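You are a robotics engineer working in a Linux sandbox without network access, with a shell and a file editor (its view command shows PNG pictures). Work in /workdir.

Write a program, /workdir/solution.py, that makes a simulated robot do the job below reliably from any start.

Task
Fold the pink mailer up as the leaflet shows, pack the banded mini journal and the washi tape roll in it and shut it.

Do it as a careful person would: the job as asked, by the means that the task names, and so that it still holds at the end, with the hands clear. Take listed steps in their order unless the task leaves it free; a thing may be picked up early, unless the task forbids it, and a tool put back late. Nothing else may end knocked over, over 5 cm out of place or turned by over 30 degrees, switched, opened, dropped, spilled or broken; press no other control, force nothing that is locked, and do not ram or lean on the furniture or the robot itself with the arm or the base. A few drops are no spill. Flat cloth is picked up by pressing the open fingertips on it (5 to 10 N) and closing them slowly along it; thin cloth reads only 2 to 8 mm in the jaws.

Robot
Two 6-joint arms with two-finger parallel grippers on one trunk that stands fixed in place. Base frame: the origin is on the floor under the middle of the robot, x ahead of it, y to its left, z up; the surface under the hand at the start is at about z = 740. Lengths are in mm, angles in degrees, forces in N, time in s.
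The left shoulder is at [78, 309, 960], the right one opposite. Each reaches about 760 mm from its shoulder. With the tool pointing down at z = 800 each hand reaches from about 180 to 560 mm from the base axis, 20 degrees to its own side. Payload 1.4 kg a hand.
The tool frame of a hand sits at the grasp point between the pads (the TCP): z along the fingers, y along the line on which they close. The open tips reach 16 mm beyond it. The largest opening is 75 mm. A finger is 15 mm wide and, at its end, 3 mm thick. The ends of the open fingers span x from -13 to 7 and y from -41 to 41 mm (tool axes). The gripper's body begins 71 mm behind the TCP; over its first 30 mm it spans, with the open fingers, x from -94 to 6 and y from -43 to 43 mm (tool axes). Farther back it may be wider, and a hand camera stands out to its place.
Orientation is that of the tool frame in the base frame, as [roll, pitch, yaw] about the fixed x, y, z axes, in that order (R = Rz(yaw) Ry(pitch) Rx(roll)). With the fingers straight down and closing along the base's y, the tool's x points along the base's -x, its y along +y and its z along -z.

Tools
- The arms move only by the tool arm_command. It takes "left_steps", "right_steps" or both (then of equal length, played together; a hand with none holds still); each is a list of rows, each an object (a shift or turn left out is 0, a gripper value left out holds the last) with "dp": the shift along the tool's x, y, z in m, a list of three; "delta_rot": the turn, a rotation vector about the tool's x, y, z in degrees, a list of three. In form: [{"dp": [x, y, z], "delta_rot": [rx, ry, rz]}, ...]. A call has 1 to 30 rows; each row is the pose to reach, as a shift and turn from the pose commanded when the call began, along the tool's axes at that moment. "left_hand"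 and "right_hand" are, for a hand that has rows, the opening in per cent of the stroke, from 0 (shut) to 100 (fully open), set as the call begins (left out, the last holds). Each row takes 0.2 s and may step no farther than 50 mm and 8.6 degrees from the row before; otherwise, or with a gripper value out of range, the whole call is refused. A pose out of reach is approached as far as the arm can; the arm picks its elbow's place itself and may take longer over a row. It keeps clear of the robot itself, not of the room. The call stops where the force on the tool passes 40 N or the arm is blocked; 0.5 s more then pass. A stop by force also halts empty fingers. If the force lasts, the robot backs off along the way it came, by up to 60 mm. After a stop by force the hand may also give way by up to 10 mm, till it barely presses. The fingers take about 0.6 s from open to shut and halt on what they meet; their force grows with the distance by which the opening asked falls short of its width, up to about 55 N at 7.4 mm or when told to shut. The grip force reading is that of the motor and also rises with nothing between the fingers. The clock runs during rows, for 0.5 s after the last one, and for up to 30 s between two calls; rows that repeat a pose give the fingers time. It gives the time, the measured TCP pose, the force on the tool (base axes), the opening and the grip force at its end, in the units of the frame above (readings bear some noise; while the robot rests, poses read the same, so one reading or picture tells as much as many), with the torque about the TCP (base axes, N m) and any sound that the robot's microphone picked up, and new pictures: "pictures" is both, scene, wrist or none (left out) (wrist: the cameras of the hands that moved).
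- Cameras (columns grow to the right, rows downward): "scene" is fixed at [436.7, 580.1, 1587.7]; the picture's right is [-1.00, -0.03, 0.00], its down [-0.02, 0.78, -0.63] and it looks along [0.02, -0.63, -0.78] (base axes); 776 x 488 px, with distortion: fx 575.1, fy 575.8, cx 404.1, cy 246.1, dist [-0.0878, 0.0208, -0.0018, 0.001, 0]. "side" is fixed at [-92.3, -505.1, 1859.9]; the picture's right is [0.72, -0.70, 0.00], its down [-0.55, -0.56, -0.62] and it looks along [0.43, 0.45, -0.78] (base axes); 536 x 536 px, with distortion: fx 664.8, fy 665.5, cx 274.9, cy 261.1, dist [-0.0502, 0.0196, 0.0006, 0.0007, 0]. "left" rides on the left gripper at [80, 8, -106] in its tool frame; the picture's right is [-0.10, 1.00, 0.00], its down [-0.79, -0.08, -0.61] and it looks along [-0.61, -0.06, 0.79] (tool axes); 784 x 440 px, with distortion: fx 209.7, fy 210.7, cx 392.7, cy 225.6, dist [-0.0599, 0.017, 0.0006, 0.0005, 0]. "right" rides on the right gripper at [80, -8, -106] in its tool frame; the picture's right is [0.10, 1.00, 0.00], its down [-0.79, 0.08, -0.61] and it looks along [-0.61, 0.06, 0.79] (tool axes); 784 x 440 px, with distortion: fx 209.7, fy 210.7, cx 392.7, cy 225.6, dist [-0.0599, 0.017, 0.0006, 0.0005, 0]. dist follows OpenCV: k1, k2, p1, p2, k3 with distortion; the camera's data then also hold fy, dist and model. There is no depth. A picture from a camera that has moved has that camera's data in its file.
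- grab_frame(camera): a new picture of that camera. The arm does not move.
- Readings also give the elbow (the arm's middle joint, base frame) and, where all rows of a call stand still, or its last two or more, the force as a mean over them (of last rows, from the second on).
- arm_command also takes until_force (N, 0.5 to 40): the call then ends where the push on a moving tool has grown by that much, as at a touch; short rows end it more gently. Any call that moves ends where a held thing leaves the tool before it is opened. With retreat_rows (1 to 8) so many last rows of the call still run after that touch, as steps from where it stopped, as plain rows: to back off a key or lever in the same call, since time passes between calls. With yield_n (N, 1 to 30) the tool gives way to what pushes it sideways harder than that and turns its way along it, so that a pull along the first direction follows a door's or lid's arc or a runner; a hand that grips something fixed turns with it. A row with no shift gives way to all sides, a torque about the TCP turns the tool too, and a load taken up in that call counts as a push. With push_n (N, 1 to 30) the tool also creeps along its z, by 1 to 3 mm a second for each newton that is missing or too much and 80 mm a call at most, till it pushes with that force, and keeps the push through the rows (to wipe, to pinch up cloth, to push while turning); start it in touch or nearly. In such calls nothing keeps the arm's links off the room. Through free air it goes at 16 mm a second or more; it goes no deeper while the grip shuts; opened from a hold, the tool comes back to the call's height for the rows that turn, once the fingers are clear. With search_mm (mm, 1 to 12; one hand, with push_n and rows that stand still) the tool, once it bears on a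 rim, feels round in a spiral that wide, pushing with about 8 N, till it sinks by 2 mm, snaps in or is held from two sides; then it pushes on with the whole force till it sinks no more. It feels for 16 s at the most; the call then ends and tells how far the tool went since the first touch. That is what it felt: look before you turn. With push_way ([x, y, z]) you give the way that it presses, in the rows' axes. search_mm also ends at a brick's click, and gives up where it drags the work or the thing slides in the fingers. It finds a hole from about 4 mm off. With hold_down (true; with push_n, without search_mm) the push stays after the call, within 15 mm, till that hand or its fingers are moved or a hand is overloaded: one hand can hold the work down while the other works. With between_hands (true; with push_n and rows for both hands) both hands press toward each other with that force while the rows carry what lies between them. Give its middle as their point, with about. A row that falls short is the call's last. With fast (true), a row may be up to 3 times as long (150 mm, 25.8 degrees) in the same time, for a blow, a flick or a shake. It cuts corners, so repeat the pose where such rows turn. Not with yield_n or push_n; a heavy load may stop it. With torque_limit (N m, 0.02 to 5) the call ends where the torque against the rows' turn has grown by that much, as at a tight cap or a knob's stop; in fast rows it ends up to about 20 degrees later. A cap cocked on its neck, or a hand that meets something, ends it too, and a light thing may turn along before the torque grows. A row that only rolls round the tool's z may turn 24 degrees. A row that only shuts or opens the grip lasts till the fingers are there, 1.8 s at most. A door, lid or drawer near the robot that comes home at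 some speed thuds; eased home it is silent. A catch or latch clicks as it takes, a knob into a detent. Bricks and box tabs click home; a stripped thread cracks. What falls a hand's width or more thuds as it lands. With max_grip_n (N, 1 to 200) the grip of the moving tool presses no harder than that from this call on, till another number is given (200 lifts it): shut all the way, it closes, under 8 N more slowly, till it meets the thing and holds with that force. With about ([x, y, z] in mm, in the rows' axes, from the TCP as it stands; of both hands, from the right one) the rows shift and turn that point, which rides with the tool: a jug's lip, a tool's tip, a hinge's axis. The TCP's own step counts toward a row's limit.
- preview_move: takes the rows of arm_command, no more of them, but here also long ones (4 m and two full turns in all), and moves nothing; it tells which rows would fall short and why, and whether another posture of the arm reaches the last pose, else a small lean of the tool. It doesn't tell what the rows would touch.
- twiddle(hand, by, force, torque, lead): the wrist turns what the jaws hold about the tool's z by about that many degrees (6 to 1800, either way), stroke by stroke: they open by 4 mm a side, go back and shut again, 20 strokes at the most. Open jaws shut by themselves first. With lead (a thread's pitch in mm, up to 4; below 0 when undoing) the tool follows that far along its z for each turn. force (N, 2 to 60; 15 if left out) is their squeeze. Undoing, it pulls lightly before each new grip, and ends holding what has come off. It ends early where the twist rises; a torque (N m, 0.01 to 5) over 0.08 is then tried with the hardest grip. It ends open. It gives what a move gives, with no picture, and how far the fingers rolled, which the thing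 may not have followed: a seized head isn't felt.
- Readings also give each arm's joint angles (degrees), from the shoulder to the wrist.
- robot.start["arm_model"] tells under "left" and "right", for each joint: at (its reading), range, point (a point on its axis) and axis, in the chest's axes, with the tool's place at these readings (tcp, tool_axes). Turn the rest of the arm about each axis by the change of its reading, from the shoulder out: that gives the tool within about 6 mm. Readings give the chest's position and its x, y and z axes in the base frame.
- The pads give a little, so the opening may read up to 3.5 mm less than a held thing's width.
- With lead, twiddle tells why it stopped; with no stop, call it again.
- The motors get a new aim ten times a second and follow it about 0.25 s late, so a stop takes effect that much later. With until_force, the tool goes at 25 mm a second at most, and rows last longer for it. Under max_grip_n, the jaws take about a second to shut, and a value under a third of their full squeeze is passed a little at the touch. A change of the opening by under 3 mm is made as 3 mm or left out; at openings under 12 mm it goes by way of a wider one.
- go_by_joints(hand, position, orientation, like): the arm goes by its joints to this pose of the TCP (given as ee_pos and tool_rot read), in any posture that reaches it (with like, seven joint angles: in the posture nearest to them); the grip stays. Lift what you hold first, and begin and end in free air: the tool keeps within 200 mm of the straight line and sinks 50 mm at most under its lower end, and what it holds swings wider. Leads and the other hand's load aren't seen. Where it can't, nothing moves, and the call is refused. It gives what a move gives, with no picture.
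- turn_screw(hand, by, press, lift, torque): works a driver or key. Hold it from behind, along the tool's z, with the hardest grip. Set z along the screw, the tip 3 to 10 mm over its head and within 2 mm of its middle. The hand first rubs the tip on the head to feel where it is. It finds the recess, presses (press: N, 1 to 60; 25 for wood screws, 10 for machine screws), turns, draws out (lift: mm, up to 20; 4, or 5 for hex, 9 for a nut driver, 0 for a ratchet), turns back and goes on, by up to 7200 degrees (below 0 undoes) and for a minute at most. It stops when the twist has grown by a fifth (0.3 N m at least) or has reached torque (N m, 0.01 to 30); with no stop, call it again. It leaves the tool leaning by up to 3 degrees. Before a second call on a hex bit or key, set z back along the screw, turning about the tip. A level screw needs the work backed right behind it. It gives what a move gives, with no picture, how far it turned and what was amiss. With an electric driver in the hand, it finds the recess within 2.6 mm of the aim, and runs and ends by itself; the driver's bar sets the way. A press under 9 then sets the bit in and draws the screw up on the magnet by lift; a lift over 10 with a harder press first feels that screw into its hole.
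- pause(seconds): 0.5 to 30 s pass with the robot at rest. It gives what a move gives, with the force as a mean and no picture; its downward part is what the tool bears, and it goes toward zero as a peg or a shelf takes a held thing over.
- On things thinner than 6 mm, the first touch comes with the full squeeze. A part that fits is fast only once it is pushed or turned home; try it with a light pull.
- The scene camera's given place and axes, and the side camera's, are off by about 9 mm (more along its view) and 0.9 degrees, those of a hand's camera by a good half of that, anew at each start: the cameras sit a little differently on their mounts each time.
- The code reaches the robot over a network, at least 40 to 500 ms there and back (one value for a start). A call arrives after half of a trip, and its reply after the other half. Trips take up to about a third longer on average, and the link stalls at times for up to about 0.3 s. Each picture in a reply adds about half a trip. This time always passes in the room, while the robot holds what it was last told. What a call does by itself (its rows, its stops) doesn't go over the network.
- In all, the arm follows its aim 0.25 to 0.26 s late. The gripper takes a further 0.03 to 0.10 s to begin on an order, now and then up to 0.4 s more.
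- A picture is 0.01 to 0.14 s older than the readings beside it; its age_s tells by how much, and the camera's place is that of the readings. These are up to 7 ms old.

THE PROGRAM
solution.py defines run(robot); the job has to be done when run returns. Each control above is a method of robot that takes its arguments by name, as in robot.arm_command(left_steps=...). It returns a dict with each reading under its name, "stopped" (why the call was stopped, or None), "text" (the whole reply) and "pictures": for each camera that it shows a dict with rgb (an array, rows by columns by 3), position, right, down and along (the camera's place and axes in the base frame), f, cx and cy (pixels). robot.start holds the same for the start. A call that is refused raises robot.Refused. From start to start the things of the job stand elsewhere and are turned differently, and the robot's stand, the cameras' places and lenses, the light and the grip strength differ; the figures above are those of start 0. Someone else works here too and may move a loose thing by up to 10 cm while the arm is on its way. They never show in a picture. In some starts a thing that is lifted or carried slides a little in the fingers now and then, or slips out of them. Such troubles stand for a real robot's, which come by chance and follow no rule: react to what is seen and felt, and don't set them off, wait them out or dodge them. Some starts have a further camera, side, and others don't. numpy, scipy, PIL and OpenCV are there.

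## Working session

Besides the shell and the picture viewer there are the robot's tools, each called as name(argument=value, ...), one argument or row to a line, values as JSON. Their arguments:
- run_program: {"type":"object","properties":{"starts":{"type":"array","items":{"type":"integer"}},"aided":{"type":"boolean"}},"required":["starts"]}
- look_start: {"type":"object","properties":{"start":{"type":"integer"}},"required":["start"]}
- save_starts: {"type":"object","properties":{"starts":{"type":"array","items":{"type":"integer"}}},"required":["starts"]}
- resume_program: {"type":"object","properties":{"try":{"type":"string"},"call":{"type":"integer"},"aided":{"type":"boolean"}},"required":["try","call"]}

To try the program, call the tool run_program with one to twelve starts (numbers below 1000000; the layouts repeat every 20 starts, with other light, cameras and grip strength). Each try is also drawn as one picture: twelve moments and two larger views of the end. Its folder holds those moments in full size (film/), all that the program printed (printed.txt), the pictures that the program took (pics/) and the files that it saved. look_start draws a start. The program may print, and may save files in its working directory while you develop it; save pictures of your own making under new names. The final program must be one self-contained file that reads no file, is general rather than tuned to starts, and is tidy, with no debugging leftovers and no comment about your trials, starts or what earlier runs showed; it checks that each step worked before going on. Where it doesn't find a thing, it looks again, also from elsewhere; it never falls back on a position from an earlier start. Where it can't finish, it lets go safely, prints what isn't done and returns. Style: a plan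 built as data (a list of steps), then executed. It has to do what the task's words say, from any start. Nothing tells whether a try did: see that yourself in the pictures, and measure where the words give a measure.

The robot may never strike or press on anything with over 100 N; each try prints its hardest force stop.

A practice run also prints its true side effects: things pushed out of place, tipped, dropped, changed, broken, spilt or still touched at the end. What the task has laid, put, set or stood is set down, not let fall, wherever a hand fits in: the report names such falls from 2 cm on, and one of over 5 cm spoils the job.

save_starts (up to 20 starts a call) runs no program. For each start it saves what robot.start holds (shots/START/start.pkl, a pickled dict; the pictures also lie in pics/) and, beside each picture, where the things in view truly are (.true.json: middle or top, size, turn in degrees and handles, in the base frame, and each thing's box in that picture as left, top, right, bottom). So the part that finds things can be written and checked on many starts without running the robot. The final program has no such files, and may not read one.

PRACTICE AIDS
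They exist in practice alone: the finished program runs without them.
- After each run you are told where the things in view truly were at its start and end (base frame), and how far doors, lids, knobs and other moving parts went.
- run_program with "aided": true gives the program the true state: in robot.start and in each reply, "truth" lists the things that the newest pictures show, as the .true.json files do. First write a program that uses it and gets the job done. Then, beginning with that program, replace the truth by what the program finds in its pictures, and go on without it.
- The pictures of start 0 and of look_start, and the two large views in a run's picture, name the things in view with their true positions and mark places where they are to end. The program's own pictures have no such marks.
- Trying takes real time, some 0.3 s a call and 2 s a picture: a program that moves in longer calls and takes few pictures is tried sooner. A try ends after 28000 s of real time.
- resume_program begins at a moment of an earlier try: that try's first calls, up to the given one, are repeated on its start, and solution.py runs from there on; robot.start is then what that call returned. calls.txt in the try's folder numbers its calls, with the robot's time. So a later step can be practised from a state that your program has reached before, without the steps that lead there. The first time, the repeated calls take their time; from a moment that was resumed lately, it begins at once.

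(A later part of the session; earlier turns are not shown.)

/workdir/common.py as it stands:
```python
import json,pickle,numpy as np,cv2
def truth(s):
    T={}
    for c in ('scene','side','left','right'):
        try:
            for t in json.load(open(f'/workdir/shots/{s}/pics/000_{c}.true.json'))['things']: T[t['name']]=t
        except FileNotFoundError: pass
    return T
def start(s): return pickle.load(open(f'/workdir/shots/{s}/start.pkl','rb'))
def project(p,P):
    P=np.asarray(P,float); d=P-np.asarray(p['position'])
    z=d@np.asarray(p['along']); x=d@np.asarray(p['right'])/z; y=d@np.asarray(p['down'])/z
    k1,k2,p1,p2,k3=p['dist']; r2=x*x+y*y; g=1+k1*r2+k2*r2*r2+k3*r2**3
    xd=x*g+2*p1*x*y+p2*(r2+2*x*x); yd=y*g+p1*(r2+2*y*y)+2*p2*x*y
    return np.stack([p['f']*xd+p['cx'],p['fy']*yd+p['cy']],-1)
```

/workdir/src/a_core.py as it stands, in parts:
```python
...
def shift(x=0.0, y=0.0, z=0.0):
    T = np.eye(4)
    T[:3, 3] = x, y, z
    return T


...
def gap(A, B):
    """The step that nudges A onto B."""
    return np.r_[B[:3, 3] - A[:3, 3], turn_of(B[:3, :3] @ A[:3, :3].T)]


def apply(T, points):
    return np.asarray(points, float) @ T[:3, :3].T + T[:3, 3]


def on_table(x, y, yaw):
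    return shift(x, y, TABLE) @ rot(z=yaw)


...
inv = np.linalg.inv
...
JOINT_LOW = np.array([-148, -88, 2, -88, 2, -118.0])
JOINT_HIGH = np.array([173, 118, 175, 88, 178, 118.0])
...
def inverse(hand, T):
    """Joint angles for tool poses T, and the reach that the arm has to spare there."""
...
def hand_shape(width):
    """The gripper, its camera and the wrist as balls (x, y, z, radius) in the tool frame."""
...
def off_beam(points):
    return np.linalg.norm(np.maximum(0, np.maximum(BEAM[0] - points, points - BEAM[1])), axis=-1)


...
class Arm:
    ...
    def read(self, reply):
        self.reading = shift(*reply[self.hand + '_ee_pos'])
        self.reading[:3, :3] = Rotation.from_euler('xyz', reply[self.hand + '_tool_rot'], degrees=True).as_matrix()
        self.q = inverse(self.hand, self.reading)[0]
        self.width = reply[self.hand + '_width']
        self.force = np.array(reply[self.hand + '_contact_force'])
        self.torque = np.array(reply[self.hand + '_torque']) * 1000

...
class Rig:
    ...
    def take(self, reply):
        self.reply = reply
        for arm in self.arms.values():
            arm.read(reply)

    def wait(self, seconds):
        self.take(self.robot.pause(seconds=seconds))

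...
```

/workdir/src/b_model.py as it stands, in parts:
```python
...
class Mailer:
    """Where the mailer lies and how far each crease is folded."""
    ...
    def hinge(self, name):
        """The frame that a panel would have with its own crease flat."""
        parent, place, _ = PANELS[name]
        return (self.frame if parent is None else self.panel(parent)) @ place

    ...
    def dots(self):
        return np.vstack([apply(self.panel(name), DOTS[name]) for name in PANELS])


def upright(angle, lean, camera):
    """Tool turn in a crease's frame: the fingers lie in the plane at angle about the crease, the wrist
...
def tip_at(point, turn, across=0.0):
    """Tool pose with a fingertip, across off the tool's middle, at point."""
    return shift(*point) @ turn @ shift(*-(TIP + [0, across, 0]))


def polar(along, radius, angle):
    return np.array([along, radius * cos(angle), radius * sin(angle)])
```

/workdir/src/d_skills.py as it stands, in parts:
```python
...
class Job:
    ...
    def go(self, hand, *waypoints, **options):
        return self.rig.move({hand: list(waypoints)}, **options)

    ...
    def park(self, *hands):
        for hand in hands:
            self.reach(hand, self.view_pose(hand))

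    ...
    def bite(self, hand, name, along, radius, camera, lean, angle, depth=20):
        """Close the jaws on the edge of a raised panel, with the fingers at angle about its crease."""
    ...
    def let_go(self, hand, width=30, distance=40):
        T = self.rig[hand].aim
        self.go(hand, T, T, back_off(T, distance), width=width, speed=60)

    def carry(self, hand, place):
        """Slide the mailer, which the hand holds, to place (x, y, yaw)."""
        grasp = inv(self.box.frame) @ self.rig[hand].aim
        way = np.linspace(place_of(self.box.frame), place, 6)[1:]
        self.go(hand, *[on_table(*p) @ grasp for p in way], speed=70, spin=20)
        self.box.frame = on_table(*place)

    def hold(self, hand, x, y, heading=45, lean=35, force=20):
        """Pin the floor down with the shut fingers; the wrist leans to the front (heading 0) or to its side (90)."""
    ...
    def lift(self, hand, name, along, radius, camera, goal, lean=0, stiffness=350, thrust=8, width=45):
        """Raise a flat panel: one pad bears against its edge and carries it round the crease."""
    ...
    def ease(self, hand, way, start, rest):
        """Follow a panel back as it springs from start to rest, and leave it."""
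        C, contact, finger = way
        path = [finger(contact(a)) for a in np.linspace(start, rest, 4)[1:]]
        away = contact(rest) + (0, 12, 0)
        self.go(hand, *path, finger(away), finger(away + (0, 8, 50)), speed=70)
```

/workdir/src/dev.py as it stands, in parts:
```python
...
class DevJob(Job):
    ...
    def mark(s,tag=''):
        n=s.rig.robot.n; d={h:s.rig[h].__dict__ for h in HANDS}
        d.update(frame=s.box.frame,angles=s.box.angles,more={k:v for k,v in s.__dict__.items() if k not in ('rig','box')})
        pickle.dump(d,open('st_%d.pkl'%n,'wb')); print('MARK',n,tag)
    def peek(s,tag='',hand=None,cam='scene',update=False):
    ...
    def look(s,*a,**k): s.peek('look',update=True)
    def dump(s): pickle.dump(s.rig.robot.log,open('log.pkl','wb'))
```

```bash
cd /workdir && cat src/b_model.py src/d_skills.py src/dev.py e10.py mk.sh
```

```text
# ---------------------------------------------------------------- the mailer
# Its frame: origin in the middle of the floor, x to the right, y toward the lid.
# A panel's frame: x along its crease, y away from it, z out of its inner face.

CARD = 2.1


def crease(x, y, heading):
    return shift(x, y) @ rot(z=heading - 90)


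def mirrored(half):
    return half + [(-x, y) for x, y in half[::-1]]


def panel_table():
    """name: (parent, crease in the parent's frame, outline)"""
    ear = [(3.5, 0), (3.5, 45), (6.5, 48), (39.5, 48), (54.5, 22), (56, 0)]
    wing = [(3.5, 0), (6.5, 13), (16.5, 28), (32.5, 41), (45.5, 49.5), (75.5, 49.5), (92.5, 0)]
    table = {
        'floor': (None, shift(z=CARD / 2), mirrored([(88.3, -51.5), (88.3, 51.5)])),
        'front': ('floor', crease(0, -51.5, -90), mirrored([(85, 0), (85, 57.5), (10, 57.5), (7, 50.5), (2, 47.7)])),
        'back': ('floor', crease(0, 51.5, 90), mirrored([(85, 0), (85, 58)])),
        'lid': ('back', crease(0, 58, 90), mirrored([(77, 0), (77, 100)])),
        'flap': ('lid', crease(0, 100, 90), mirrored([(73, 0), (73, 31.5), (70.3, 41.5), (63, 48.8), (53, 51.5)]))}
    for side, s in SIDE.items():
        out = 90 - 90 * s
        table.update({
            side + ' front ear': ('front', crease(-85 * s, 0, 180 - out), [(s * x, y) for x, y in ear]),
            side + ' back ear': ('back', crease(85 * s, 0, out), [(-s * x, y) for x, y in ear]),
            side + ' wing': ('lid', crease(77 * s, 0, out), [(-s * x, y) for x, y in wing]),
            side + ' outer': ('floor', crease(88.3 * s, 0, out), mirrored([(53, 0), (53, 57.9)])),
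            side + ' top': (side + ' outer', crease(0, 57.9, 90), mirrored([(49, 0), (49, 6.9)])),
            side + ' inner': (side + ' top', crease(0, 6.9, 90), mirrored([(49, 0), (45.5, 56.9), (8.5, 56.9), (8.5, 59.9)]))})
    return table


PANELS = panel_table()
CREASES = [name for name in PANELS if name != 'floor']


def dots_on(outline, step=7):
    outline = np.array(outline, np.float32)
    grid = np.mgrid[-90:91:step, -52:101:step].reshape(2, -1).T
    inside = [p for p in grid if cv2.pointPolygonTest(outline, (float(p[0]), float(p[1])), False) > 0]
    rim = [p for a, b in zip(outline, np.roll(outline, 1, 0)) for p in np.linspace(a, b, 2 + int(np.linalg.norm(b - a) / step))]
    dots = np.array(inside + rim)
    return np.c_[dots, np.zeros(len(dots))]


DOTS = {name: dots_on(outline) for name, (_, _, outline) in PANELS.items()}


class Mailer:
    """Where the mailer lies and how far each crease is folded."""

    def __init__(self, frame, angles=None):
        self.frame = frame
        self.angles = dict(angles or dict.fromkeys(CREASES, 0.0))

    def hinge(self, name):
        """The frame that a panel would have with its own crease flat."""
        parent, place, _ = PANELS[name]
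        return (self.frame if parent is None else self.panel(parent)) @ place

    def panel(self, name):
        return self.hinge(name) @ rot(x=self.angles.get(name, 0))

    def dots(self):
        return np.vstack([apply(self.panel(name), DOTS[name]) for name in PANELS])


def upright(angle, lean, camera):
    """Tool turn in a crease's frame: the fingers lie in the plane at angle about the crease, the wrist
    leans toward the camera's side by lean, and that side is +x or -x."""
    T = np.eye(4)
    T[:3, 2] = -camera * sin(lean), -cos(lean), 0
    T[:3, 0] = camera * cos(lean), -sin(lean), 0
    T[:3, 1] = np.cross(T[:3, 2], T[:3, 0])
    return rot(x=angle) @ T


def tip_at(point, turn, across=0.0):
    """Tool pose with a fingertip, across off the tool's middle, at point."""
    return shift(*point) @ turn @ shift(*-(TIP + [0, across, 0]))


def polar(along, radius, angle):
    return np.array([along, radius * cos(angle), radius * sin(angle)])


# ---------------------------------------------------------------- handling the card

def back_off(T, distance):
    return T @ shift(z=-distance)


def down(force):
    return np.array([0, 0, -force])


class Job:
    def __init__(self, robot):
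        self.rig = Rig(robot)
        self.box = None

    def reach(self, hand, pose, width=None):
        self.rig.travel({hand: pose}, self.box.dots(), width)

    def go(self, hand, *waypoints, **options):
        return self.rig.move({hand: list(waypoints)}, **options)

    def view_pose(self, hand):
        s = SIDE[hand]
        return self.box.frame @ tip_at((190 * s, -20, 150), rot(z=0) @ rot(y=10 * s) @ rot(z=90) @ DOWN)

    def park(self, *hands):
        for hand in hands:
            self.reach(hand, self.view_pose(hand))

    def load_share(self, hand):
        """Where the table bears on the open fingers: +1 on the one at +y, -1 on the other."""
        arm = self.rig[hand]
        R = arm.pose[:3, :3]
        moment = arm.torque - np.cross(R @ TIP, arm.force)
        return moment @ np.cross(R[:, 1], [0, 0, 1]) / max(arm.force[2], 5) / (arm.width / 2)

    def pry(self, hand, name, along, radius, camera, lean=20, roll=24, press=26, grip=7.5):
        """Lift a flat panel: one fingertip stands on the card behind the crease, the other pinches the edge, the hand rolls."""
        C = Mailer(self.box.frame).hinge(name)
        edge = apply(inv(C) @ self.box.panel(name), [along, radius, 0])
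        width = min(74, edge[1] + 18)
        foot = edge[1] + 4.5 - width

        def stand(angle, opening, height=0, force=0):
            T = C @ tip_at((along, foot, CARD / 2 + height), upright(90 + angle, lean, camera), camera * opening / 2)
            return pushing(T, down(force), TIP + [0, camera * opening / 2, 0])

        def load(angle):
            return press * (1 - 0.012 * max(0, angle - 12))

        angle = -2
        self.reach(hand, stand(angle, width, edge[2] + 30)[0], width)
        self.go(hand, stand(angle, width, edge[2] + 9), speed=50)
        self.rig.settle(hand, 1)
        self.go(hand, stand(angle, width, -2), stand(angle, width, 0, press), speed=14)
        for _ in range(6):
            share = camera * self.load_share(hand)
            print('  share %.2f' % share, end='')  #dev
            if -0.1 < share < (0.6 if edge[2] < 5 else 2):
                break
            angle += 0.8 * np.clip(0.25 - share, -1, 1)
            self.go(hand, stand(angle, width, 0, press))
        self.go(hand, stand(angle, width - 5, 0, press), width=0, max_grip_n=grip, dwell=8)
        self.peek('pinched', hand)  #dev
        held = self.rig[hand].width
        if held > 40:
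            self.go(hand, *[stand(a, held, 0, load(a)) for a in np.linspace(angle, roll, 5)[1:]], spin=15)
            self.peek('rolled', hand)  #dev
            held = self.rig[hand].width
            self.go(hand, stand(roll / 2, held, 0, load(0) * 0.8), spin=20)
        self.go(hand, stand(roll / 2, held, 0, 3), stand(roll / 2, held, 3), stand(roll / 3, held, 25),
                width=min(STROKE, held + 14), speed=40)

    def bite(self, hand, name, along, radius, camera, lean, angle, depth=20):
        """Close the jaws on the edge of a raised panel, with the fingers at angle about its crease."""
        C = Mailer(self.box.frame).hinge(name) if name.endswith('inner') else self.box.hinge(name)
        panel = inv(C) @ self.box.panel(name)
        edge = apply(panel, [along, radius, 0])
        skew = max(0, angle - np.degrees(np.arctan2(panel[2, 1], panel[1, 1])))
        up, normal = polar(0, 1, angle), polar(0, 1, angle + 90)
        depth = min(depth, (edge[2] - 1 - 8 * normal[2]) / up[2])
        locked = depth * sin(skew) / cos(skew) + 3 / cos(skew)
        T = C @ tip_at(edge - up * depth + normal * (locked / 2 - 1), upright(angle, lean, camera))
        print('  bite depth %.1f skew %.0f locked %.1f' % (depth, skew, locked))  #dev
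        self.reach(hand, back_off(T, depth + 35), locked + 18)
        self.go(hand, back_off(T, depth + 10), speed=60)
        self.rig.settle(hand)
        self.go(hand, T, speed=20)
        self.peek('in', hand)  #dev
        self.go(hand, T, width=0, max_grip_n=200, dwell=4)
        self.peek('bitten', hand)  #dev
        return C

    def swing(self, hand, C, by, press=5):
        """Turn what the hand holds about the crease with frame C."""
        T = self.rig[hand].aim
        self.go(hand, *[pushing(C @ rot(x=a) @ inv(C) @ T, down(press)) for a in np.linspace(0, by, 2 + int(abs(by) / 10))], spin=20)
        self.peek('swung %d' % by, hand)  #dev

    def let_go(self, hand, width=30, distance=40):
        T = self.rig[hand].aim
        self.go(hand, T, T, back_off(T, distance), width=width, speed=60)

    def carry(self, hand, place):
        """Slide the mailer, which the hand holds, to place (x, y, yaw)."""
        grasp = inv(self.box.frame) @ self.rig[hand].aim
        way = np.linspace(place_of(self.box.frame), place, 6)[1:]
        self.go(hand, *[on_table(*p) @ grasp for p in way], speed=70, spin=20)
        self.box.frame = on_table(*place)

    def hold(self, hand, x, y, heading=45, lean=35, force=20):
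        """Pin the floor down with the shut fingers; the wrist leans to the front (heading 0) or to its side (90)."""
        def pose(height):
            return self.box.frame @ tip_at((x, y, CARD + height), rot(z=heading * SIDE[hand]) @ rot(x=lean) @ rot(z=90) @ DOWN)

        self.reach(hand, pose(75), 0)
        self.go(hand, pose(10), speed=70)
        self.rig.settle(hand, 2)
        self.go(hand, pose(-2), pushing(pose(0), down(force)), speed=14)
        self.peek('hold', hand)  #dev

    def unhold(self, hand):
        T = self.rig[hand].aim
        self.go(hand, shift(z=3) @ T, shift(z=75) @ T, speed=70)

    def lift(self, hand, name, along, radius, camera, goal, lean=0, stiffness=350, thrust=8, width=45):
        """Raise a flat panel: one pad bears against its edge and carries it round the crease."""
        arm, double = self.rig[hand], 3.5 * name.endswith('inner')
        C = Mailer(self.box.frame).hinge(name) @ shift(y=-double)
        radius += double
        pad = TIP - [0, camera * width / 2, 0]

        def finger(point, force=(0, 0, 0)):
            return pushing(C @ tip_at(point, upright(83, lean, camera), pad[1]), C[:3, :3] @ force, pad)

        def contact(angle):
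            sunk = np.interp(angle, [40, 80], [2, 14])
            return polar(along, radius, angle) - polar(0, sunk, max(angle, 83)) + polar(0, sin(angle), angle - 90)

        def bearing(angle, lead):
            spring = stiffness * np.radians(min(angle, 5.5 + 0.45 * angle)) / np.linalg.norm(contact(angle)[1:])
            along_panel = thrust * np.interp(angle, [25, 80], [1, 0.2])
            return finger(contact(angle) + polar(0, lead, angle + 90), polar(0, spring, angle + 90) - polar(0, along_panel, angle))

        self.reach(hand, finger((along, radius + 5, 35))[0], width)
        self.go(hand, finger((along, radius + 5, 8)), speed=50)
        self.rig.settle(hand, 1)
        self.go(hand, finger((along, radius + 5, -3)), finger((along, radius + 5, -1), (0, 0, -3)),
                finger((along, radius, -1), (0, -2, -3)), finger((along, radius, -1), (0, -thrust - 1, -2.5)), speed=14)
        self.peek('thrust', hand)  #dev
        last, lead = 0, 3
        for angle in list(np.linspace(0, goal, 2 + goal // 25)[1:]) + [goal] * 3:
            self.go(hand, *[bearing(a, lead) for a in np.linspace(last, angle, 2 + int((angle - last) / 8))[1:]], speed=35)
            self.peek('lifted %d lead %.0f' % (angle, lead), hand)  #dev
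            behind = (contact(angle) - apply(inv(C) @ arm.pose, pad)) @ polar(0, 1, angle + 90)
            last, lead = angle, np.clip(lead + 0.9 * behind, -10, 45)
            if angle == goal and behind < 2:
                break
        return C, contact, finger

    def ease(self, hand, way, start, rest):
        """Follow a panel back as it springs from start to rest, and leave it."""
        C, contact, finger = way
        path = [finger(contact(a)) for a in np.linspace(start, rest, 4)[1:]]
        away = contact(rest) + (0, 12, 0)
        self.go(hand, *path, finger(away), finger(away + (0, 8, 50)), speed=70)


# ---------------------------------------------------------------- development only
import pickle, os
np.set_printoptions(precision=1, suppress=True, linewidth=200)
OFF0={'left':np.array([-1.11,1.81,-2.35,3.59,-.2,-.48]),'right':np.array([-.45,.94,-.58,1.54,.99,-.12])}
def things(r):
    t=r.get('truth')
    if isinstance(t,dict): t=t.get('things',t)
    return {x['name']:x for x in t or []}
def tname(n):
    return 'pink mailer '+{'front':'front wall','back':'back wall','lid':'lid','flap':'tuck flap'}.get(n,n.replace('wing','lid wing').replace('outer','outer wall').replace('inner','inner wall').replace('top','wall top'))
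def short(n): return ''.join(w[0] for w in n.split()) if ' ' in n else n[:2]
class Spy:
    """counts calls, logs replies"""
    Refused=Exception
    def __init__(s,robot,n=0): s.r=robot; s.n=n; s.start=robot.start; s.log=[]; s.Refused=robot.Refused
    def __getattr__(s,k):
        def f(**a):
            r=getattr(s.r,k)(**a); s.n+=1; s.log.append((s.n,k,r))
            if r.get('stopped'): print(s.n,'STOP',r['stopped'][:70])
            for l in r['text'].split('\n'):
                if 'out of reach' in l or 'sound' in l or 'heard' in l: print(s.n,'!!',l[:150])
            return r
        return f
class DevJob(Job):
    def __init__(s,robot,state=None):
        Job.__init__(s,Spy(robot))
        if state:
            d=pickle.load(open('/workdir/runs/%s/st_%d.pkl'%state,'rb')); s.rig.robot.n=state[1]
            for h in HANDS: s.rig[h].__dict__.update(d[h])
            s.box=Mailer(d['frame'],d['angles']); s.__dict__.update(d['more'])
        else:
            t=things(robot.start)['pink mailer']; s.box=Mailer(on_table(*t['centre'][:2],t['yaw']))
            for h in HANDS: s.rig[h].zero=OFF0[h]; s.rig[h].aim=s.rig[h].pose
    def mark(s,tag=''):
        n=s.rig.robot.n; d={h:s.rig[h].__dict__ for h in HANDS}
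        d.update(frame=s.box.frame,angles=s.box.angles,more={k:v for k,v in s.__dict__.items() if k not in ('rig','box')})
        pickle.dump(d,open('st_%d.pkl'%n,'wb')); print('MARK',n,tag)
    def peek(s,tag='',hand=None,cam='scene',update=False):
        r=s.rig.robot.grab_frame(camera=cam); t=things(r); o=[]
        for n in CREASES:
            if tname(n) in t:
                a=t[tname(n)]['now']
                if abs(a-s.box.angles[n])>=1.5 or (update and abs(a)>=2): o.append('%s=%.0f'%(short(n),a))
                if update: s.box.angles[n]=a
        if 'pink mailer' in t:
            m=t['pink mailer']; mid=np.array(m['centre'][:2]); F=on_table(*mid,m['yaw']); d=place_of(inv(s.box.frame)@F)
            if np.abs(d).max()>=1.5 or m['tilt']>1: o.append('moved %s'%d+(' tilt %s'%m['tilt'] if m['tilt']>1 else ''))
            if update: s.box.frame=F
        if hand:
            a=s.rig[hand]; R=s.box.frame[:3,:3].T
            o.append('| err %s F %s w %.1f'%(R@(apply(a.pose,TIP)-apply(a.aim,TIP)),R@a.force,a.width))
        print(s.rig.robot.n,tag,' '.join(o))
    def look(s,*a,**k): s.peek('look',update=True)
    def dump(s): pickle.dump(s.rig.robot.log,open('log.pkl','wb'))
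def run(robot):
    j=DevJob(robot,('029_start0',4))
    w=j.lift('left','left inner',25,56.9,-1,58,stiffness=130); j.ease('left',w,58,20)
    j.unhold('right'); j.look(); j.park('right'); j.mark()
    j.bite('left','left inner',25,56.9,-1,-8,52)
    j.carry('left',(290,180,-85)); j.peek('carried','left')
    j.let_go('left'); j.look(); j.mark()
    j.hold('right',5,-25); j.mark()
    w=j.lift('left','back',-99,55,1,75,lean=-10,width=36); j.ease('left',w,75,30)
    j.unhold('right'); j.look(); j.mark()
    j.dump()
#!/bin/sh
cd /workdir; cat src/a_core.py src/b_model.py src/d_skills.py src/dev.py $1 > solution.py; python3 -c "import solution"
```

View /workdir/start0/pics/000_scene.png

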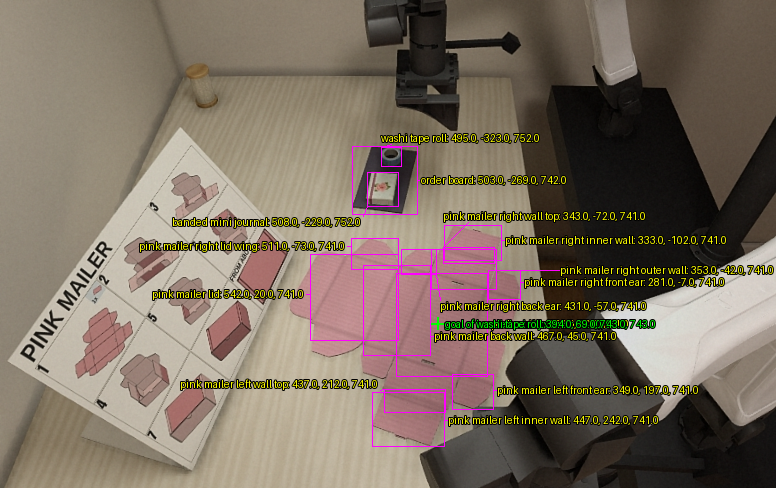

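```bash
cd /workdir && cat feas2.py && cat t2.py | head -60 && ls runs | tail -8 && cat runs/030_start0/printed.txt | tail -40; ls runs/030_start0
```

```text
from xl import *
exec(open('box.py').read())
def solve(h,T):
    s=1 if h=='left' else -1; R=T[...,:3,:3]; W=T[...,:3,3]+R@[-44,0,-166.3]-[60,300*s,960]
    f=np.arctan2(W[...,1],W[...,0]); c,n=np.cos(f)[...,None],np.sin(f)[...,None]; Q=R@DOWN
    a=c*Q[...,0,:]+n*Q[...,1,:]; b=-n*Q[...,0,:]+c*Q[...,1,:]; z=Q[...,2,:]
    p=np.arctan2(a[...,2],z[...,2]); r=-np.arcsin(np.clip(b[...,2],-1,1)); y=np.arctan2(b[...,0],b[...,1])
    X=np.hypot(W[...,0],W[...,1])-20+74*np.sin(p); Z=W[...,2]+74*np.cos(p); D=np.hypot(X,Z); L1,L2=264,np.hypot(245,60)
    e=np.arccos(np.clip((D*D-L1*L1-L2*L2)/(2*L1*L2),-1,1)); q2=np.arctan2(X,Z)-np.arctan2(L2*np.sin(e),L1+L2*np.cos(e)); q3=e+np.arctan2(60,245)
    q=np.degrees(np.stack([-s*f,q2,q3,p-q2-q3+np.pi,s*r+np.pi/2,s*y],-1))
    return q,L1+L2-D
HP=np.array([(x,y,-71,0) for x in (-94,6) for y in (-43,43)]+[(x,y,-101,0) for x in (-94,6) for y in (-43,43)]+[(85,0,-118,18),(-44,0,-166,45),(-100,0,-40,25),(0,0,0,20)],float)
def margins(h,T):
    q,reach=solve(h,T); m=np.minimum(q-QLO,QHI-q); P=np.einsum('...ij,kj->...ki',T[...,:3,:3],HP[:,:3])+T[...,None,:3,3]
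    d=np.linalg.norm(np.maximum(0,np.maximum([-100,-400,805]-P,P-[160,400,890])),axis=-1)-HP[:,3]
    return np.concatenate([m,reach[...,None]/2,d.min(-1)[...,None]/3],-1)
def Mat(x,y,yaw): return pose([x,y,740],rv([0,0,yaw]))
def scan(name,jobs,xs=(260,290,320,350,380,410),ys=(100,160,220),yaws=(-105,-90,-75,-60,-45)):
    print(name,'x=',xs)
    for yaw in yaws:
        row=[]
        for y in ys:
            o=[]
            for x in xs:
                b=(99,'')
                for h,Ts in jobs:
                    m=margins(h,Mat(x,y,yaw)@np.array(Ts)).min(0); k=m.argmin()
                    if m[k]<b[0]: b=(m[k],('123456rg' if h=='left' else 'ABCDEFRG')[k])
                o.append('%3d%s'%(max(-99,b[0]),b[1]) if b[0]>-10 else '   '+b[1])
            row.append('y%d'%y+''.join(o))
        print('  %4d'%yaw,' |'.join(row))
from solution import *
import pickle
st=pickle.load(open('shots/0/start.pkl','rb'))
class R: start=st
r=Rig(R); print(r['left'].q, st['left_joint angles'], np.abs(forward('left',r['left'].q)[0]-r['left'].reading).max())
j=Job(R); j.box=Mailer(on_table(390,70,-108)); import time
for h in HANDS: print(leeway(h,[j.view_pose(h)]),inverse(h,j.view_pose(h)), j.view_pose(h))
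t=time.time(); p=j.rig.route('right',j.view_pose('right'),j.box.dots()); print(len(p),time.time()-t)
print(Mailer(np.eye(4)).hinge('left inner')@upright(90,20,-1))
for n in PANELS: print(n, apply(Mailer(np.eye(4)).panel(n),np.c_[PANELS[n][2],np.zeros(len(PANELS[n][2]))])[[1,3],:2].round().tolist())
023_start0
024_start0
025_start0
026_start0
027_start0
028_start0
029_start0
030_start0
11 thrust | err [ 3.5  3.7 -1.6] F [-9.7  7.3  0.4] w 45.8
13 lifted 19 lead 3 lt=9 li=9 | err [ 1.   3.9 -3.8] F [-8.2  6.8 -0.4] w 45.5
15 lifted 38 lead 3 lt=18 li=17 | err [-2.5  4.  -6.4] F [-6.6 -3.5  2. ] w 45.5
17 lifted 58 lead 6 lt=20 li=38 | err [-5.7  4.2  0.7] F [-4.7 -3.4  2.9] w 45.2
20 look lt=5 li=15
MARK 21 
  bite depth 18.7 skew 32 locked 15.2
Traceback (most recent call last):
  File "solution.py", line 634, in run
    j.bite('left','left inner',25,56.9,-1,-8,52)
    ~~~~~~^^^^^^^^^^^^^^^^^^^^^^^^^^^^^^^^^^^^^^
  File "solution.py", line 492, in bite
    self.reach(hand, back_off(T, depth + 35), locked + 18)
    ~~~~~~~~~~^^^^^^^^^^^^^^^^^^^^^^^^^^^^^^^^^^^^^^^^^^^^
  File "solution.py", line 424, in reach
    self.rig.travel({hand: pose}, self.box.dots(), width)
    ~~~~~~~~~~~~~~~^^^^^^^^^^^^^^^^^^^^^^^^^^^^^^^^^^^^^^
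  File "solution.py", line 303, in travel
    raise Trouble('the %s hand cannot reach its place' % hand)
<run_path>.Trouble: the left hand cannot reach its place
calls.txt
film
film.png
pics
printed.txt
solution.py
st_21.pkl
```

```bash
cd /workdir && cat > scan.py <<'EOF'
import numpy as np
exec(open('src/a_core.py').read()); exec(open('src/b_model.py').read())
np.set_printoptions(precision=1, suppress=True, linewidth=200)
BALLS=hand_shape(40)[-25:]
def margins(h,T):
    q,spare=inverse(h,T); P=np.einsum('...ij,kj->...ki',T[...,:3,:3],BALLS[:,:3])+T[...,None,:3,3]
    return np.concatenate([np.minimum(q-JOINT_LOW,JOINT_HIGH-q),spare[...,None]/2,(off_beam(P)-BALLS[:,3]).min(-1)[...,None]/3],-1)
def best(F,variants):
    b=(-999,'')
    for h,Ts in variants:
        m=margins(h,F@np.array(Ts)).min(0); k=m.argmin()
        if m[k]>b[0]: b=(m[k],('123456rg' if h=='left' else 'ABCDEFRG')[k])
    return b
def scan(name,jobs,xs=(260,290,320,350,380,410),ys=(100,160,220),yaws=(-135,-120,-105,-90,-75,-60,-45)):
    print(name,'x=',xs)
    for yaw in yaws:
        row=[]
        for y in ys:
            o=[]
            for x in xs:
                b=min(best(on_table(x,y,yaw),v) for v in jobs)
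                o.append('%3d%s'%(max(-99,b[0]),b[1]) if b[0]>-10 else '   '+b[1])
            row.append('y%d'%y+''.join(o))
        print('  %4d'%yaw,' |'.join(row))
M0=Mailer(np.eye(4))
EOF
cat > s1.py <<'EOF'
from scan import *
C=M0.hinge('back')
def bl(s): return [[C@tip_at(polar(99*s,55,a),upright(83,l,-s),-s*-18) for a in (0,40,75)] for l in (-10,-20,0)]
def bb(s,a0=60): return [[C@tip_at(polar(112*s,32,a),upright(a,l,-s)) for a in (a0,90,115,140)] for l in (-20,-10,0,10)]+[[C@tip_at(polar(112*s,32,a),upright(a,l,s)) for a in (a0,90,115,140)] for l in (20,30,40)]
scan('back lift+bite R',[[('right',T) for T in bl(1)],[('right',T) for T in bb(1)]],yaws=(-150,-135,-120,-105,-90))
scan('back lift+bite L',[[('left',T) for T in bl(-1)],[('left',T) for T in bb(-1)]],yaws=(-105,-90,-75,-60,-45))
EOF
python3 s1.py
```

```text
back lift+bite R x= (260, 290, 320, 350, 380, 410)
  -150 y100   F   F   F   F   F   F |y160   F   F   F   F   F   F |y220   F   F   F   F   F   F
  -135 y100   F   F   F   F   F   F |y160   F   F   F   F   F   F |y220   F   F   F   F   F   F
  -120 y100   F   F   F   F   F   F |y160   F   F   F   F   F   F |y220   F   F   F   F   F   F
  -105 y100   F   F   F   F   F   F |y160   F   F   F   F   F   F |y220   F   F   F   F   F   F
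   -90 y100   F -6F -4F -2F  0F   R |y160   F   F   F -9F -7F   R |y220   F   F   F   F   R   R
back lift+bite L x= (260, 290, 320, 350, 380, 410)
  -105 y100  5g  84  04   4   4   r |y160  5g  84  34 -64   4   r |y220  5g  74  64 -24   4   r
   -90 y100   g -84  44  94  14   4 |y160   g  0g  9g  54 -34   4 |y220 -3g  5g  64  34 -74   4
   -75 y100   g   g -9g  0g 103 114 |y160   6   g -9g  03  64  74 |y220   g   g -7g  1g  74  04
   -60 y100   g   g   g -5g  06 -16 |y160   g   g   g -5g  4g 106 |y220   g   4   g -6g  03  63
   -45 y100   6   6   6   6   6   6 |y160   g   g   g -8g -46 -66 |y220   g   g   g -8g  0g  66
```

```bash
cd /workdir && cat > s1.py <<'EOF'
from scan import *
C=M0.hinge('back')
def bl(s): return [[C@tip_at(polar(99*s,55,a),upright(83,l,-s),-s*-18) for a in (0,40,75)] for l in (-10,-20)]
def bb(s,a0=60,a1=140): return [[C@tip_at(polar(112*s,32,a),upright(a,l,-s)) for a in (a0,90,115,a1)] for l in (-20,-28,-36)]
kw=dict(xs=(290,310,330,350,370,390,410),ys=(100,160,220),yaws=(-110,-100,-90,-80,-70,-60))
scan('back lift',[[('left',T) for T in bl(-1)]],**kw)
scan('bite 60',[[('left',T) for T in bb(-1,60)]],**kw)
scan('bite 75',[[('left',T) for T in bb(-1,75)]],**kw)
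scan('bite 75..130',[[('left',T) for T in bb(-1,75,130)]],**kw)
EOF
python3 s1.py
```

```text
back lift x= (290, 310, 330, 350, 370, 390, 410)
  -110 y100 374 334 304 264 224 12r  2r |y160 364 334 304 264 224 14r  4r |y220 344 314 284 244 204 12r  2r
  -100 y100 366 366 364 334 294 254 17r |y160 404 384 354 324 284 244 17r |y220 374 354 324 294 254 214 13r
   -90 y100 296 296 296 296 296 296 296 |y160 406 396 386 374 344 314 274 |y220 414 394 374 344 314 284 244
   -80 y100 216 216 206 206 206 206 206 |y160 346 336 326 316 306 306 296 |y220 36g 424 404 384 364 346 314
   -70 y100 126 116 116 106 106 106 106 |y160 21g 266 246 236 226 216 206 |y220 24g 31g 356 336 326 316 306
   -60 y100  06  06  06  06  06  06 -16 |y160 126 16g 156 146 126 116 106 |y220 13g 19g 24g 266 246 236 216
bite 60 x= (290, 310, 330, 350, 370, 390, 410)
  -110 y100  44 -14 -94   4   4   r   r |y160  34 -24   4   4   4   r   r |y220  04 -54   4   4   4   r   r
  -100 y100 134  84  34 -24   4   4   4 |y160 104  64  04 -54   4   4   4 |y220  64  14 -34   4   4   4   r
   -90 y100  6g 13g 164 124  74  24 -54 |y160  6g 13g 104  54  04 -64   4 |y220  6g  94  44  04 -64   4   4
   -80 y100   4 -94 -24  34  94 134 134 |y160 -6g  0g  7g 13g 134  94  44 |y220  0g  6g 114  84  44  04 -74
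   -70 y100   4   4   4   4   4 -44  34 |y160   g   g -6g  0g  44  84 124 |y220 -6g  0g  2g  6g 11g 124  94
   -60 y100   4   4   4   4   4 -84 -36 |y160   4   4   4   4   4   4 -84 |y220 -9g -9g -9g -9g -4g  1g  8g
bite 75 x= (290, 310, 330, 350, 370, 390, 410)
  -110 y100 214 224 184 134  84  04   4 |y160 20g 204 164 114  54 -34   4 |y220 18g 174 124  74  04   4   4
  -100 y100 14g 20g 254 224 194 144  84 |y160 14g 20g 223 204 154 104  44 |y220 14g 18g 194 154 104  54 -44
   -90 y100  6g 13g 173 213 263 264 224 |y160  6g 13g 19g 254 234 214 164 |y220  6g 13g 194 21g 194 154 104
   -80 y100   4 -94 -24  34  94 134 184 |y160 -6g  0g  7g 13g 20g 243 284 |y220  0g  6g 12g 19g 244 234 214
   -70 y100   4   4   4   4   4 -44  34 |y160   g   g -6g  0g  44  84 124 |y220 -6g  0g  2g  6g 11g 16g 22g
   -60 y100   4   4   4   4   4 -84 -36 |y160   4   4   4   4   4   4 -84 |y220 -9g -9g -9g -9g -4g  1g  8g
bite 75..130 x= (290, 310, 330, 350, 370, 390, 410)
  -110 y100 244 224 184 134  84  04   4 |y160 244 204 164 114  54 -34   4 |y220 204 174 124  74  04   4   4
  -100 y100 21g 28g 264 234 194 144  84 |y160 21g 244 234 204 154 104  44 |y220 20g 224 194 154 104  54 -44
   -90 y100 14g 183 223 263 304 264 224 |y160 14g 20g 27g 274 244 214 164 |y220 14g 20g 234 224 194 154 104
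   -80 y100  0g  6g 103 143 183 233 273 |y160  0g  6g 13g 19g 253 293 284 |y220  7g 13g 20g 264 264 244 214
   -70 y100   4   g -34  43  83 123 163 |y160   g -7g  0g  5g 12g 173 213 |y220  1g  3g  7g 11g 17g 22g 29g
   -60 y100   4   4   g -86 -44  06  34 |y160   g   g   g -6g  0g  6g 103 |y220 -7g -6g -6g -3g  1g  7g 14g
```

```bash
cd /workdir && cat > s2.py <<'EOF'
from scan import *
C=M0.hinge('left inner')
for cam in (-1,1):
  for along in (-25,0,25):
    print(cam,along,[ (l,int(min(best(on_table(*p),[('left',[C@tip_at(polar(along,40,30),upright(52,l,cam))@shift(z=-d) for d in (0,50)])])[0] for p in ((391,70,-108),(350,190,-90))))) for l in (-20,-10,0,10,20,30,40)])
EOF
python3 s2.py
```

```text
-1 -25 [(-20, -25), (-10, -13), (0, 9), (10, 20), (20, 13), (30, 6), (40, 0)]
-1 0 [(-20, -27), (-10, -19), (0, 3), (10, 24), (20, 20), (30, 13), (40, 5)]
-1 25 [(-20, -39), (-10, -20), (0, -8), (10, 20), (20, 27), (30, 18), (40, 10)]
1 -25 [(-20, -34), (-10, -28), (0, -25), (10, -22), (20, -21), (30, -32), (40, -41)]
1 0 [(-20, -37), (-10, -31), (0, -27), (10, -24), (20, -22), (30, -36), (40, -41)]
1 25 [(-20, -40), (-10, -33), (0, -29), (10, -25), (20, -30), (30, -36), (40, -41)]
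```

```bash
cd /workdir && cat > e11.py <<'EOF'
def run(robot):
    j=DevJob(robot,('030_start0',21))
    j.bite('left','left inner',0,56.9,-1,12,52)
    j.carry('left',(350,190,-90)); j.peek('carried','left')
    j.let_go('left'); j.look(); j.park('left'); j.mark()
    j.hold('right',5,-25); j.mark()
    w=j.lift('left','back',-99,55,1,80,lean=-10,width=36); j.ease('left',w,80,35)
    j.look(); j.mark()
    j.dump()
EOF
./mk.sh e11.py
```

```text
(no output)
```

resume_program(
  try="030_start0",
  call=21,
  aided=true,
)

```text
start 0: the program ran to its end; ended at 94 s after 32 calls; force stops 0; side effects: mailer is still touched; picture: runs/031_start0/film.png
truly, at the start (base frame, mm): pink mailer middle [390.0, 70.0, 741.0], turned -108.0 degrees; banded mini journal middle [508.0, -229.0, 752.0], turned -5.0 degrees; pink mailer inside top [394.0, 69.0, 743.0], turned -108.0 degrees; washi tape roll middle [495.0, -323.0, 752.0], turned 171.0 degrees; order board middle [503.0, -269.0, 742.0], turned -9.0 degrees; pink mailer right inner wall middle [333.0, -102.0, 741.0], turned to -0.0 degrees (shut 90.0, open 0.0); pink mailer right wall top middle [343.0, -72.0, 741.0], turned to -0.0 degrees (shut 90.0, open 0.0); pink mailer right back ear middle [431.0, -57.0, 741.0], turned to 0.0 degrees (shut 90.0, open 0.0); pink mailer right outer wall middle [353.0, -42.0, 741.0], turned to -0.0 degrees (shut 90.0, open 0.0); pink mailer right lid wing middle [511.0, -73.0, 741.0], turned to 0.0 degrees (shut 90.0, open 0.0); pink mailer right front ear middle [281.0, -7.0, 741.0], turned to -0.0 degrees (shut 90.0, open 0.0); pink mailer left front ear middle [349.0, 197.0, 741.0], turned to -0.0 degrees (shut 90.0, open 0.0); pink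 mailer back wall middle [467.0, 45.0, 741.0], turned to -0.0 degrees (shut 90.0, open 0.0); pink mailer left inner wall middle [447.0, 242.0, 741.0], turned to -0.0 degrees (shut 90.0, open 0.0); pink mailer lid middle [542.0, 20.0, 741.0], turned to -0.0 degrees (shut 90.0, open 0.0); pink mailer left wall top middle [437.0, 212.0, 741.0], turned to -0.0 degrees (shut 90.0, open 0.0)
truly, at the end (base frame, mm): pink mailer middle [347.0, 168.0, 741.0], turned -83.0 degrees; banded mini journal middle [508.0, -229.0, 752.0], turned -5.0 degrees; pink mailer inside top [351.0, 168.0, 743.0], turned -83.0 degrees; washi tape roll middle [495.0, -323.0, 752.0], turned 171.0 degrees; pink mailer front wall middle [268.0, 157.0, 742.0], turned to 0.1 degrees (shut 90.0, open 0.0); pink mailer left lid wing middle [493.0, 286.0, 742.0], turned to 0.1 degrees (shut 90.0, open 0.0); pink mailer back wall middle [427.0, 178.0, 741.0], turned to -0.0 degrees (shut 90.0, open 0.0); pink mailer left back ear middle [412.0, 284.0, 742.0], turned to 0.0 degrees (shut 90.0, open 0.0); pink mailer right outer wall middle [363.0, 51.0, 742.0], turned to 0.1 degrees (shut 90.0, open 0.0); pink mailer right front ear middle [283.0, 51.0, 742.0], turned to 0.1 degrees (shut 90.0, open 0.0); pink mailer left outer wall middle [332.0, 284.0, 742.0], turned to 0.0 degrees (shut 90.0, open 0.0); pink mailer left front ear middle [255.0, 264.0, 742.0], turned to 0.2 degrees (shut 90.0, open 0.0); pink mailer lid middle [506.0, 188.0, 742.0], turned to 0.2 degrees (shut 90.0, open 0.0); pink mailer right back ear middle [440.0, 71.0, 742.0], turned to 0.3 degrees (shut 90.0, open 0.0); pink mailer right wall top middle [367.0, 19.0, 742.0], turned to 0.0 degrees (shut 90.0, open 0.0); pink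 mailer left wall top middle [328.0, 316.0, 742.0], turned to 6.6 degrees (shut 90.0, open 0.0)
truly, parts that move: pink mailer right inner wall turns from 90 (shut) to 0 (open) degrees: -0 at the start, -0 to -0 on the way, 0 at the end; pink mailer right wall top turns from 90 (shut) to 0 (open) degrees: -0 at the start, -0 to -0 on the way, 0 at the end; pink mailer right back ear turns from 90 (shut) to 0 (open) degrees: 0 at the start, 0 to 0.3 on the way, 0.3 at the end; pink mailer right outer wall turns from 90 (shut) to 0 (open) degrees: -0 at the start, -0 to 0.2 on the way, 0.1 at the end; pink mailer right lid wing turns from 90 (shut) to 0 (open) degrees: 0 at the start, 0 to 0 on the way, 0 at the end; pink mailer right front ear turns from 90 (shut) to 0 (open) degrees: -0 at the start, -0 to 0.1 on the way, 0.1 at the end; pink mailer left front ear turns from 90 (shut) to 0 (open) degrees: -0 at the start, -0 to 0.2 on the way, 0.2 at the end; pink mailer back wall turns from 90 (shut) to 0 (open) degrees: -0 at the start, -0 to -0 on the way, -0 at the end
  bite depth 18.7 skew 32 locked 15.2
26 in | err [-0.4  0.1  0.5] F [ 0.5 -1.3  0.6] w 33.1
28 bitten lt=11 li=36 moved [ 5.1  0.6 -0. ] | err [10.8  0.  12.4] F [ 1.1 -1.8  5.5] w 2.0
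30 carried lt=12 li=34 moved [18.  9.  1.] | err [15.9  5.5 13.4] F [0.5 1.9 2.4] w 2.0
32 look lt=7 li=17 moved [21.  9.  1.]
MARK 33 
37 STOP stopped in row 19 (right hand): the arm was blocked (hand on something
38 hold | err [0. 0. 0.] F [-0.  -0.7  0.8] w 0.0
MARK 38 
43 thrust moved [  0.8 -10.    6. ] | err [ -3.4 -27.7  -0.2] F [-2.2  2.4  5.3] w 36.5
45 lifted 20 lead 3 moved [  0.8 -12.    6. ] | err [  4.5 -70.1  -6.5] F [-1.1  2.  -2.9] w 36.0
47 lifted 40 lead -10 moved [  0.8 -12.    6. ] | err [  2.1 -59.5  -7.9] F [-1.8  5.7 -1.2] w 36.0
49 lifted 60 lead -10 moved [  0.8 -12.    6. ] | err [  2.6 -50.4  -7.2] F [-0.5  5.2 -1.8] w 36.0
51 lifted 80 lead -10 moved [  0.8 -12.    6. ] | err [  4.3 -55.3  -3.3] F [-0.   3.3  0.7] w 36.0
53 look lt=7 moved [  0.8 -12.    6. ]
MARK 53
```

```bash
cd /workdir && cat > s3.py <<'EOF'
from scan import *
from common import truth
D=M0.dots()
for s in range(20):
    t=truth(s); b=t['order board']; B=on_table(*b['centre'][:2],b['yaw']); sz=np.array(b['size'][:2])/2
    o=[]
    for x,yaw in ((310,-100),(330,-95),(350,-90),(370,-85),(390,-75),(410,-70)):
        for y in range(260,-60,-5):
            P=np.abs(apply(inv(B)@on_table(x,y,yaw),D)[:,:2])-sz
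            if np.linalg.norm(np.maximum(P,0),axis=1).min()<12: break
        o.append(y+5)
    m=t['pink mailer']
    print(s,np.round(m['centre'][:2]),round(m['yaw']),'board',np.round(b['centre'][:2]),round(b['yaw']),o,'J',np.round(t['banded mini journal']['centre'][:2]),round(t['banded mini journal']['yaw']),'T',np.round(t['washi tape roll']['centre'][:2]))
print(sz)
EOF
python3 s3.py; grep -n "blocked" runs/031_start0/calls.txt | cut -c1-400
```

```text
0 [390.  70.] -108 board [ 503. -269.] -9 [0, -20, -35, -35, 40, 45] J [ 508. -229.] -5 T [ 495. -323.]Traceback (most recent call last):
  File "/workdir/s3.py", line 5, in <module>
    t=truth(s); b=t['order board']; B=on_table(*b['centre'][:2],b['yaw']); sz=np.array(b['size'][:2])/2
                  ~^^^^^^^^^^^^^^^
KeyError: 'order board'
```

```bash
cd /workdir && cat common.py && python3 - <<'EOF'
from common import *
for s in range(20):
    t=truth(s); print(s,[k for k in ('order board','banded mini journal','washi tape roll') if k not in t], end='; ')
EOF
sed -i "s/t=truth(s); b=/t=truth(s)\n    if 'order board' not in t: print(s,{k:t[k]['centre'] for k in t if 'mailer' not in k}); continue\n    b=/" s3.py; python3 s3.py
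```

```text
import json,pickle,numpy as np,cv2
def truth(s):
    T={}
    for c in ('scene','side','left','right'):
        try:
            for t in json.load(open(f'/workdir/shots/{s}/pics/000_{c}.true.json'))['things']: T[t['name']]=t
        except FileNotFoundError: pass
    return T
def start(s): return pickle.load(open(f'/workdir/shots/{s}/start.pkl','rb'))
def project(p,P):
    P=np.asarray(P,float); d=P-np.asarray(p['position'])
    z=d@np.asarray(p['along']); x=d@np.asarray(p['right'])/z; y=d@np.asarray(p['down'])/z
    k1,k2,p1,p2,k3=p['dist']; r2=x*x+y*y; g=1+k1*r2+k2*r2*r2+k3*r2**3
    xd=x*g+2*p1*x*y+p2*(r2+2*x*x); yd=y*g+p1*(r2+2*y*y)+2*p2*x*y
    return np.stack([p['f']*xd+p['cx'],p['fy']*yd+p['cy']],-1)
0 []; 1 ['order board']; 2 ['order board']; 3 []; 4 ['order board']; 5 ['order board']; 6 ['order board']; 7 ['order board']; 8 []; 9 ['order board']; 10 ['order board']; 11 []; 12 ['order board']; 13 []; 14 []; 15 []; 16 []; 17 []; 18 []; 19 []; 0 [390.  70.] -108 board [ 503. -269.] -9 [0, -20, -35, -35, 40, 45] J [ 508. -229.] -5 T [ 495. -323.]
1 {'banded mini journal': [391.0, -109.0, 752.0], 'washi tape roll': [473.0, -158.0, 752.0]}
2 {'banded mini journal': [221.0, -142.0, 752.0], 'washi tape roll': [298.0, -198.0, 752.0]}
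3 [379. -17.] -102 board [ 386. -323.] 96 [-50, -50, -45, -45, -40, -40] J [ 346. -327.] 100 T [ 440. -317.]
4 {'banded mini journal': [354.0, -211.0, 752.0], 'washi tape roll': [361.0, -305.0, 752.0]}
5 {'banded mini journal': [369.0, -140.0, 752.0], 'washi tape roll': [275.0, -148.0, 752.0]}
6 {'banded mini journal': [289.0, -144.0, 752.0], 'washi tape roll': [342.0, -66.0, 752.0]}
7 {'banded mini journal': [488.0, -197.0, 752.0], 'washi tape roll': [501.0, -103.0, 752.0]}
8 [328. 178.] -75 board [ 376. -148.] 172 [130, 175, 175, 175, 170, 160] J [ 370. -188.] 176 T [383. -94.]
9 {'banded mini journal': [383.0, -154.0, 752.0], 'washi tape roll': [445.0, -81.0, 752.0]}
10 {'banded mini journal': [519.0, -88.0, 752.0], 'washi tape roll': [603.0, -133.0, 752.0]}
11 [382.  48.] -107 board [ 373. -224.] -76 [45, 50, 60, 65, 65, 70] J [ 411. -214.] -72 T [ 319. -238.]
12 {'banded mini journal': [343.0, -159.0, 752.0], 'washi tape roll': [400.0, -84.0, 752.0]}
13 [341. 152.] -84 board [ 338. -198.] -95 [85, 80, 80, 80, 75, 70] J [ 378. -201.] -91 T [ 283. -193.]
14 [407. 151.] -72 board [ 536. -109.] 128 [95, 90, 100, 105, 125, 145] J [ 505. -134.] 132 T [580. -75.]
15 [297. 228.] -97 board [ 331. -131.] -25 [200, 200, 195, 190, 165, 120] J [347. -95.] -21 T [ 307. -181.]
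16 [428. 204.] -94 board [ 386. -109.] -142 [185, 215, 215, 220, 190, 165] J [ 411. -140.] -138 T [353. -65.]
17 [381. 169.] -66 board [ 385. -158.] 179 [125, 160, 160, 160, 160, 160] J [ 385. -198.] -177 T [ 386. -103.]
18 [335. 160.] -117 board [ 456. -123.] 112 [110, 120, 130, 145, 150, 160] J [ 419. -138.] 116 T [ 507. -102.]
19 [260. 226.] -88 board [258. -75.] 79 [200, 195, 190, 185, 125, 120] J [219. -68.] 83 T [312. -86.]
[50. 90.]
```

```bash
cd /workdir && cat > e12.py <<'EOF'
def run(robot):
    j=DevJob(robot,('031_start0',33)); r=j.rig; a=r['right']
    j.hold('right',5,-25,force=8)
    way=(a.reading[:3,:3].T@[0,0,-1]).tolist()
    print('offset',gap(a.reading,a.command))
    for n in (16,24,24):
        z={'dp':[0,0,0],'delta_rot':[0,0,0]}
        r.take(r.robot.arm_command(right_steps=[z]*15,push_n=n,push_way=way,hold_down=True))
        print(r.reply['text'][:900] if n==16 else r.reply['stopped']); j.peek('push %d'%n,'right')
    r.wait(3); j.peek('waited','right')
    j.go('left',shift(z=20)@r['left'].aim); j.peek('left moved','right')
    j.dump()
EOF
./mk.sh e12.py
```

```text
(no output)
```

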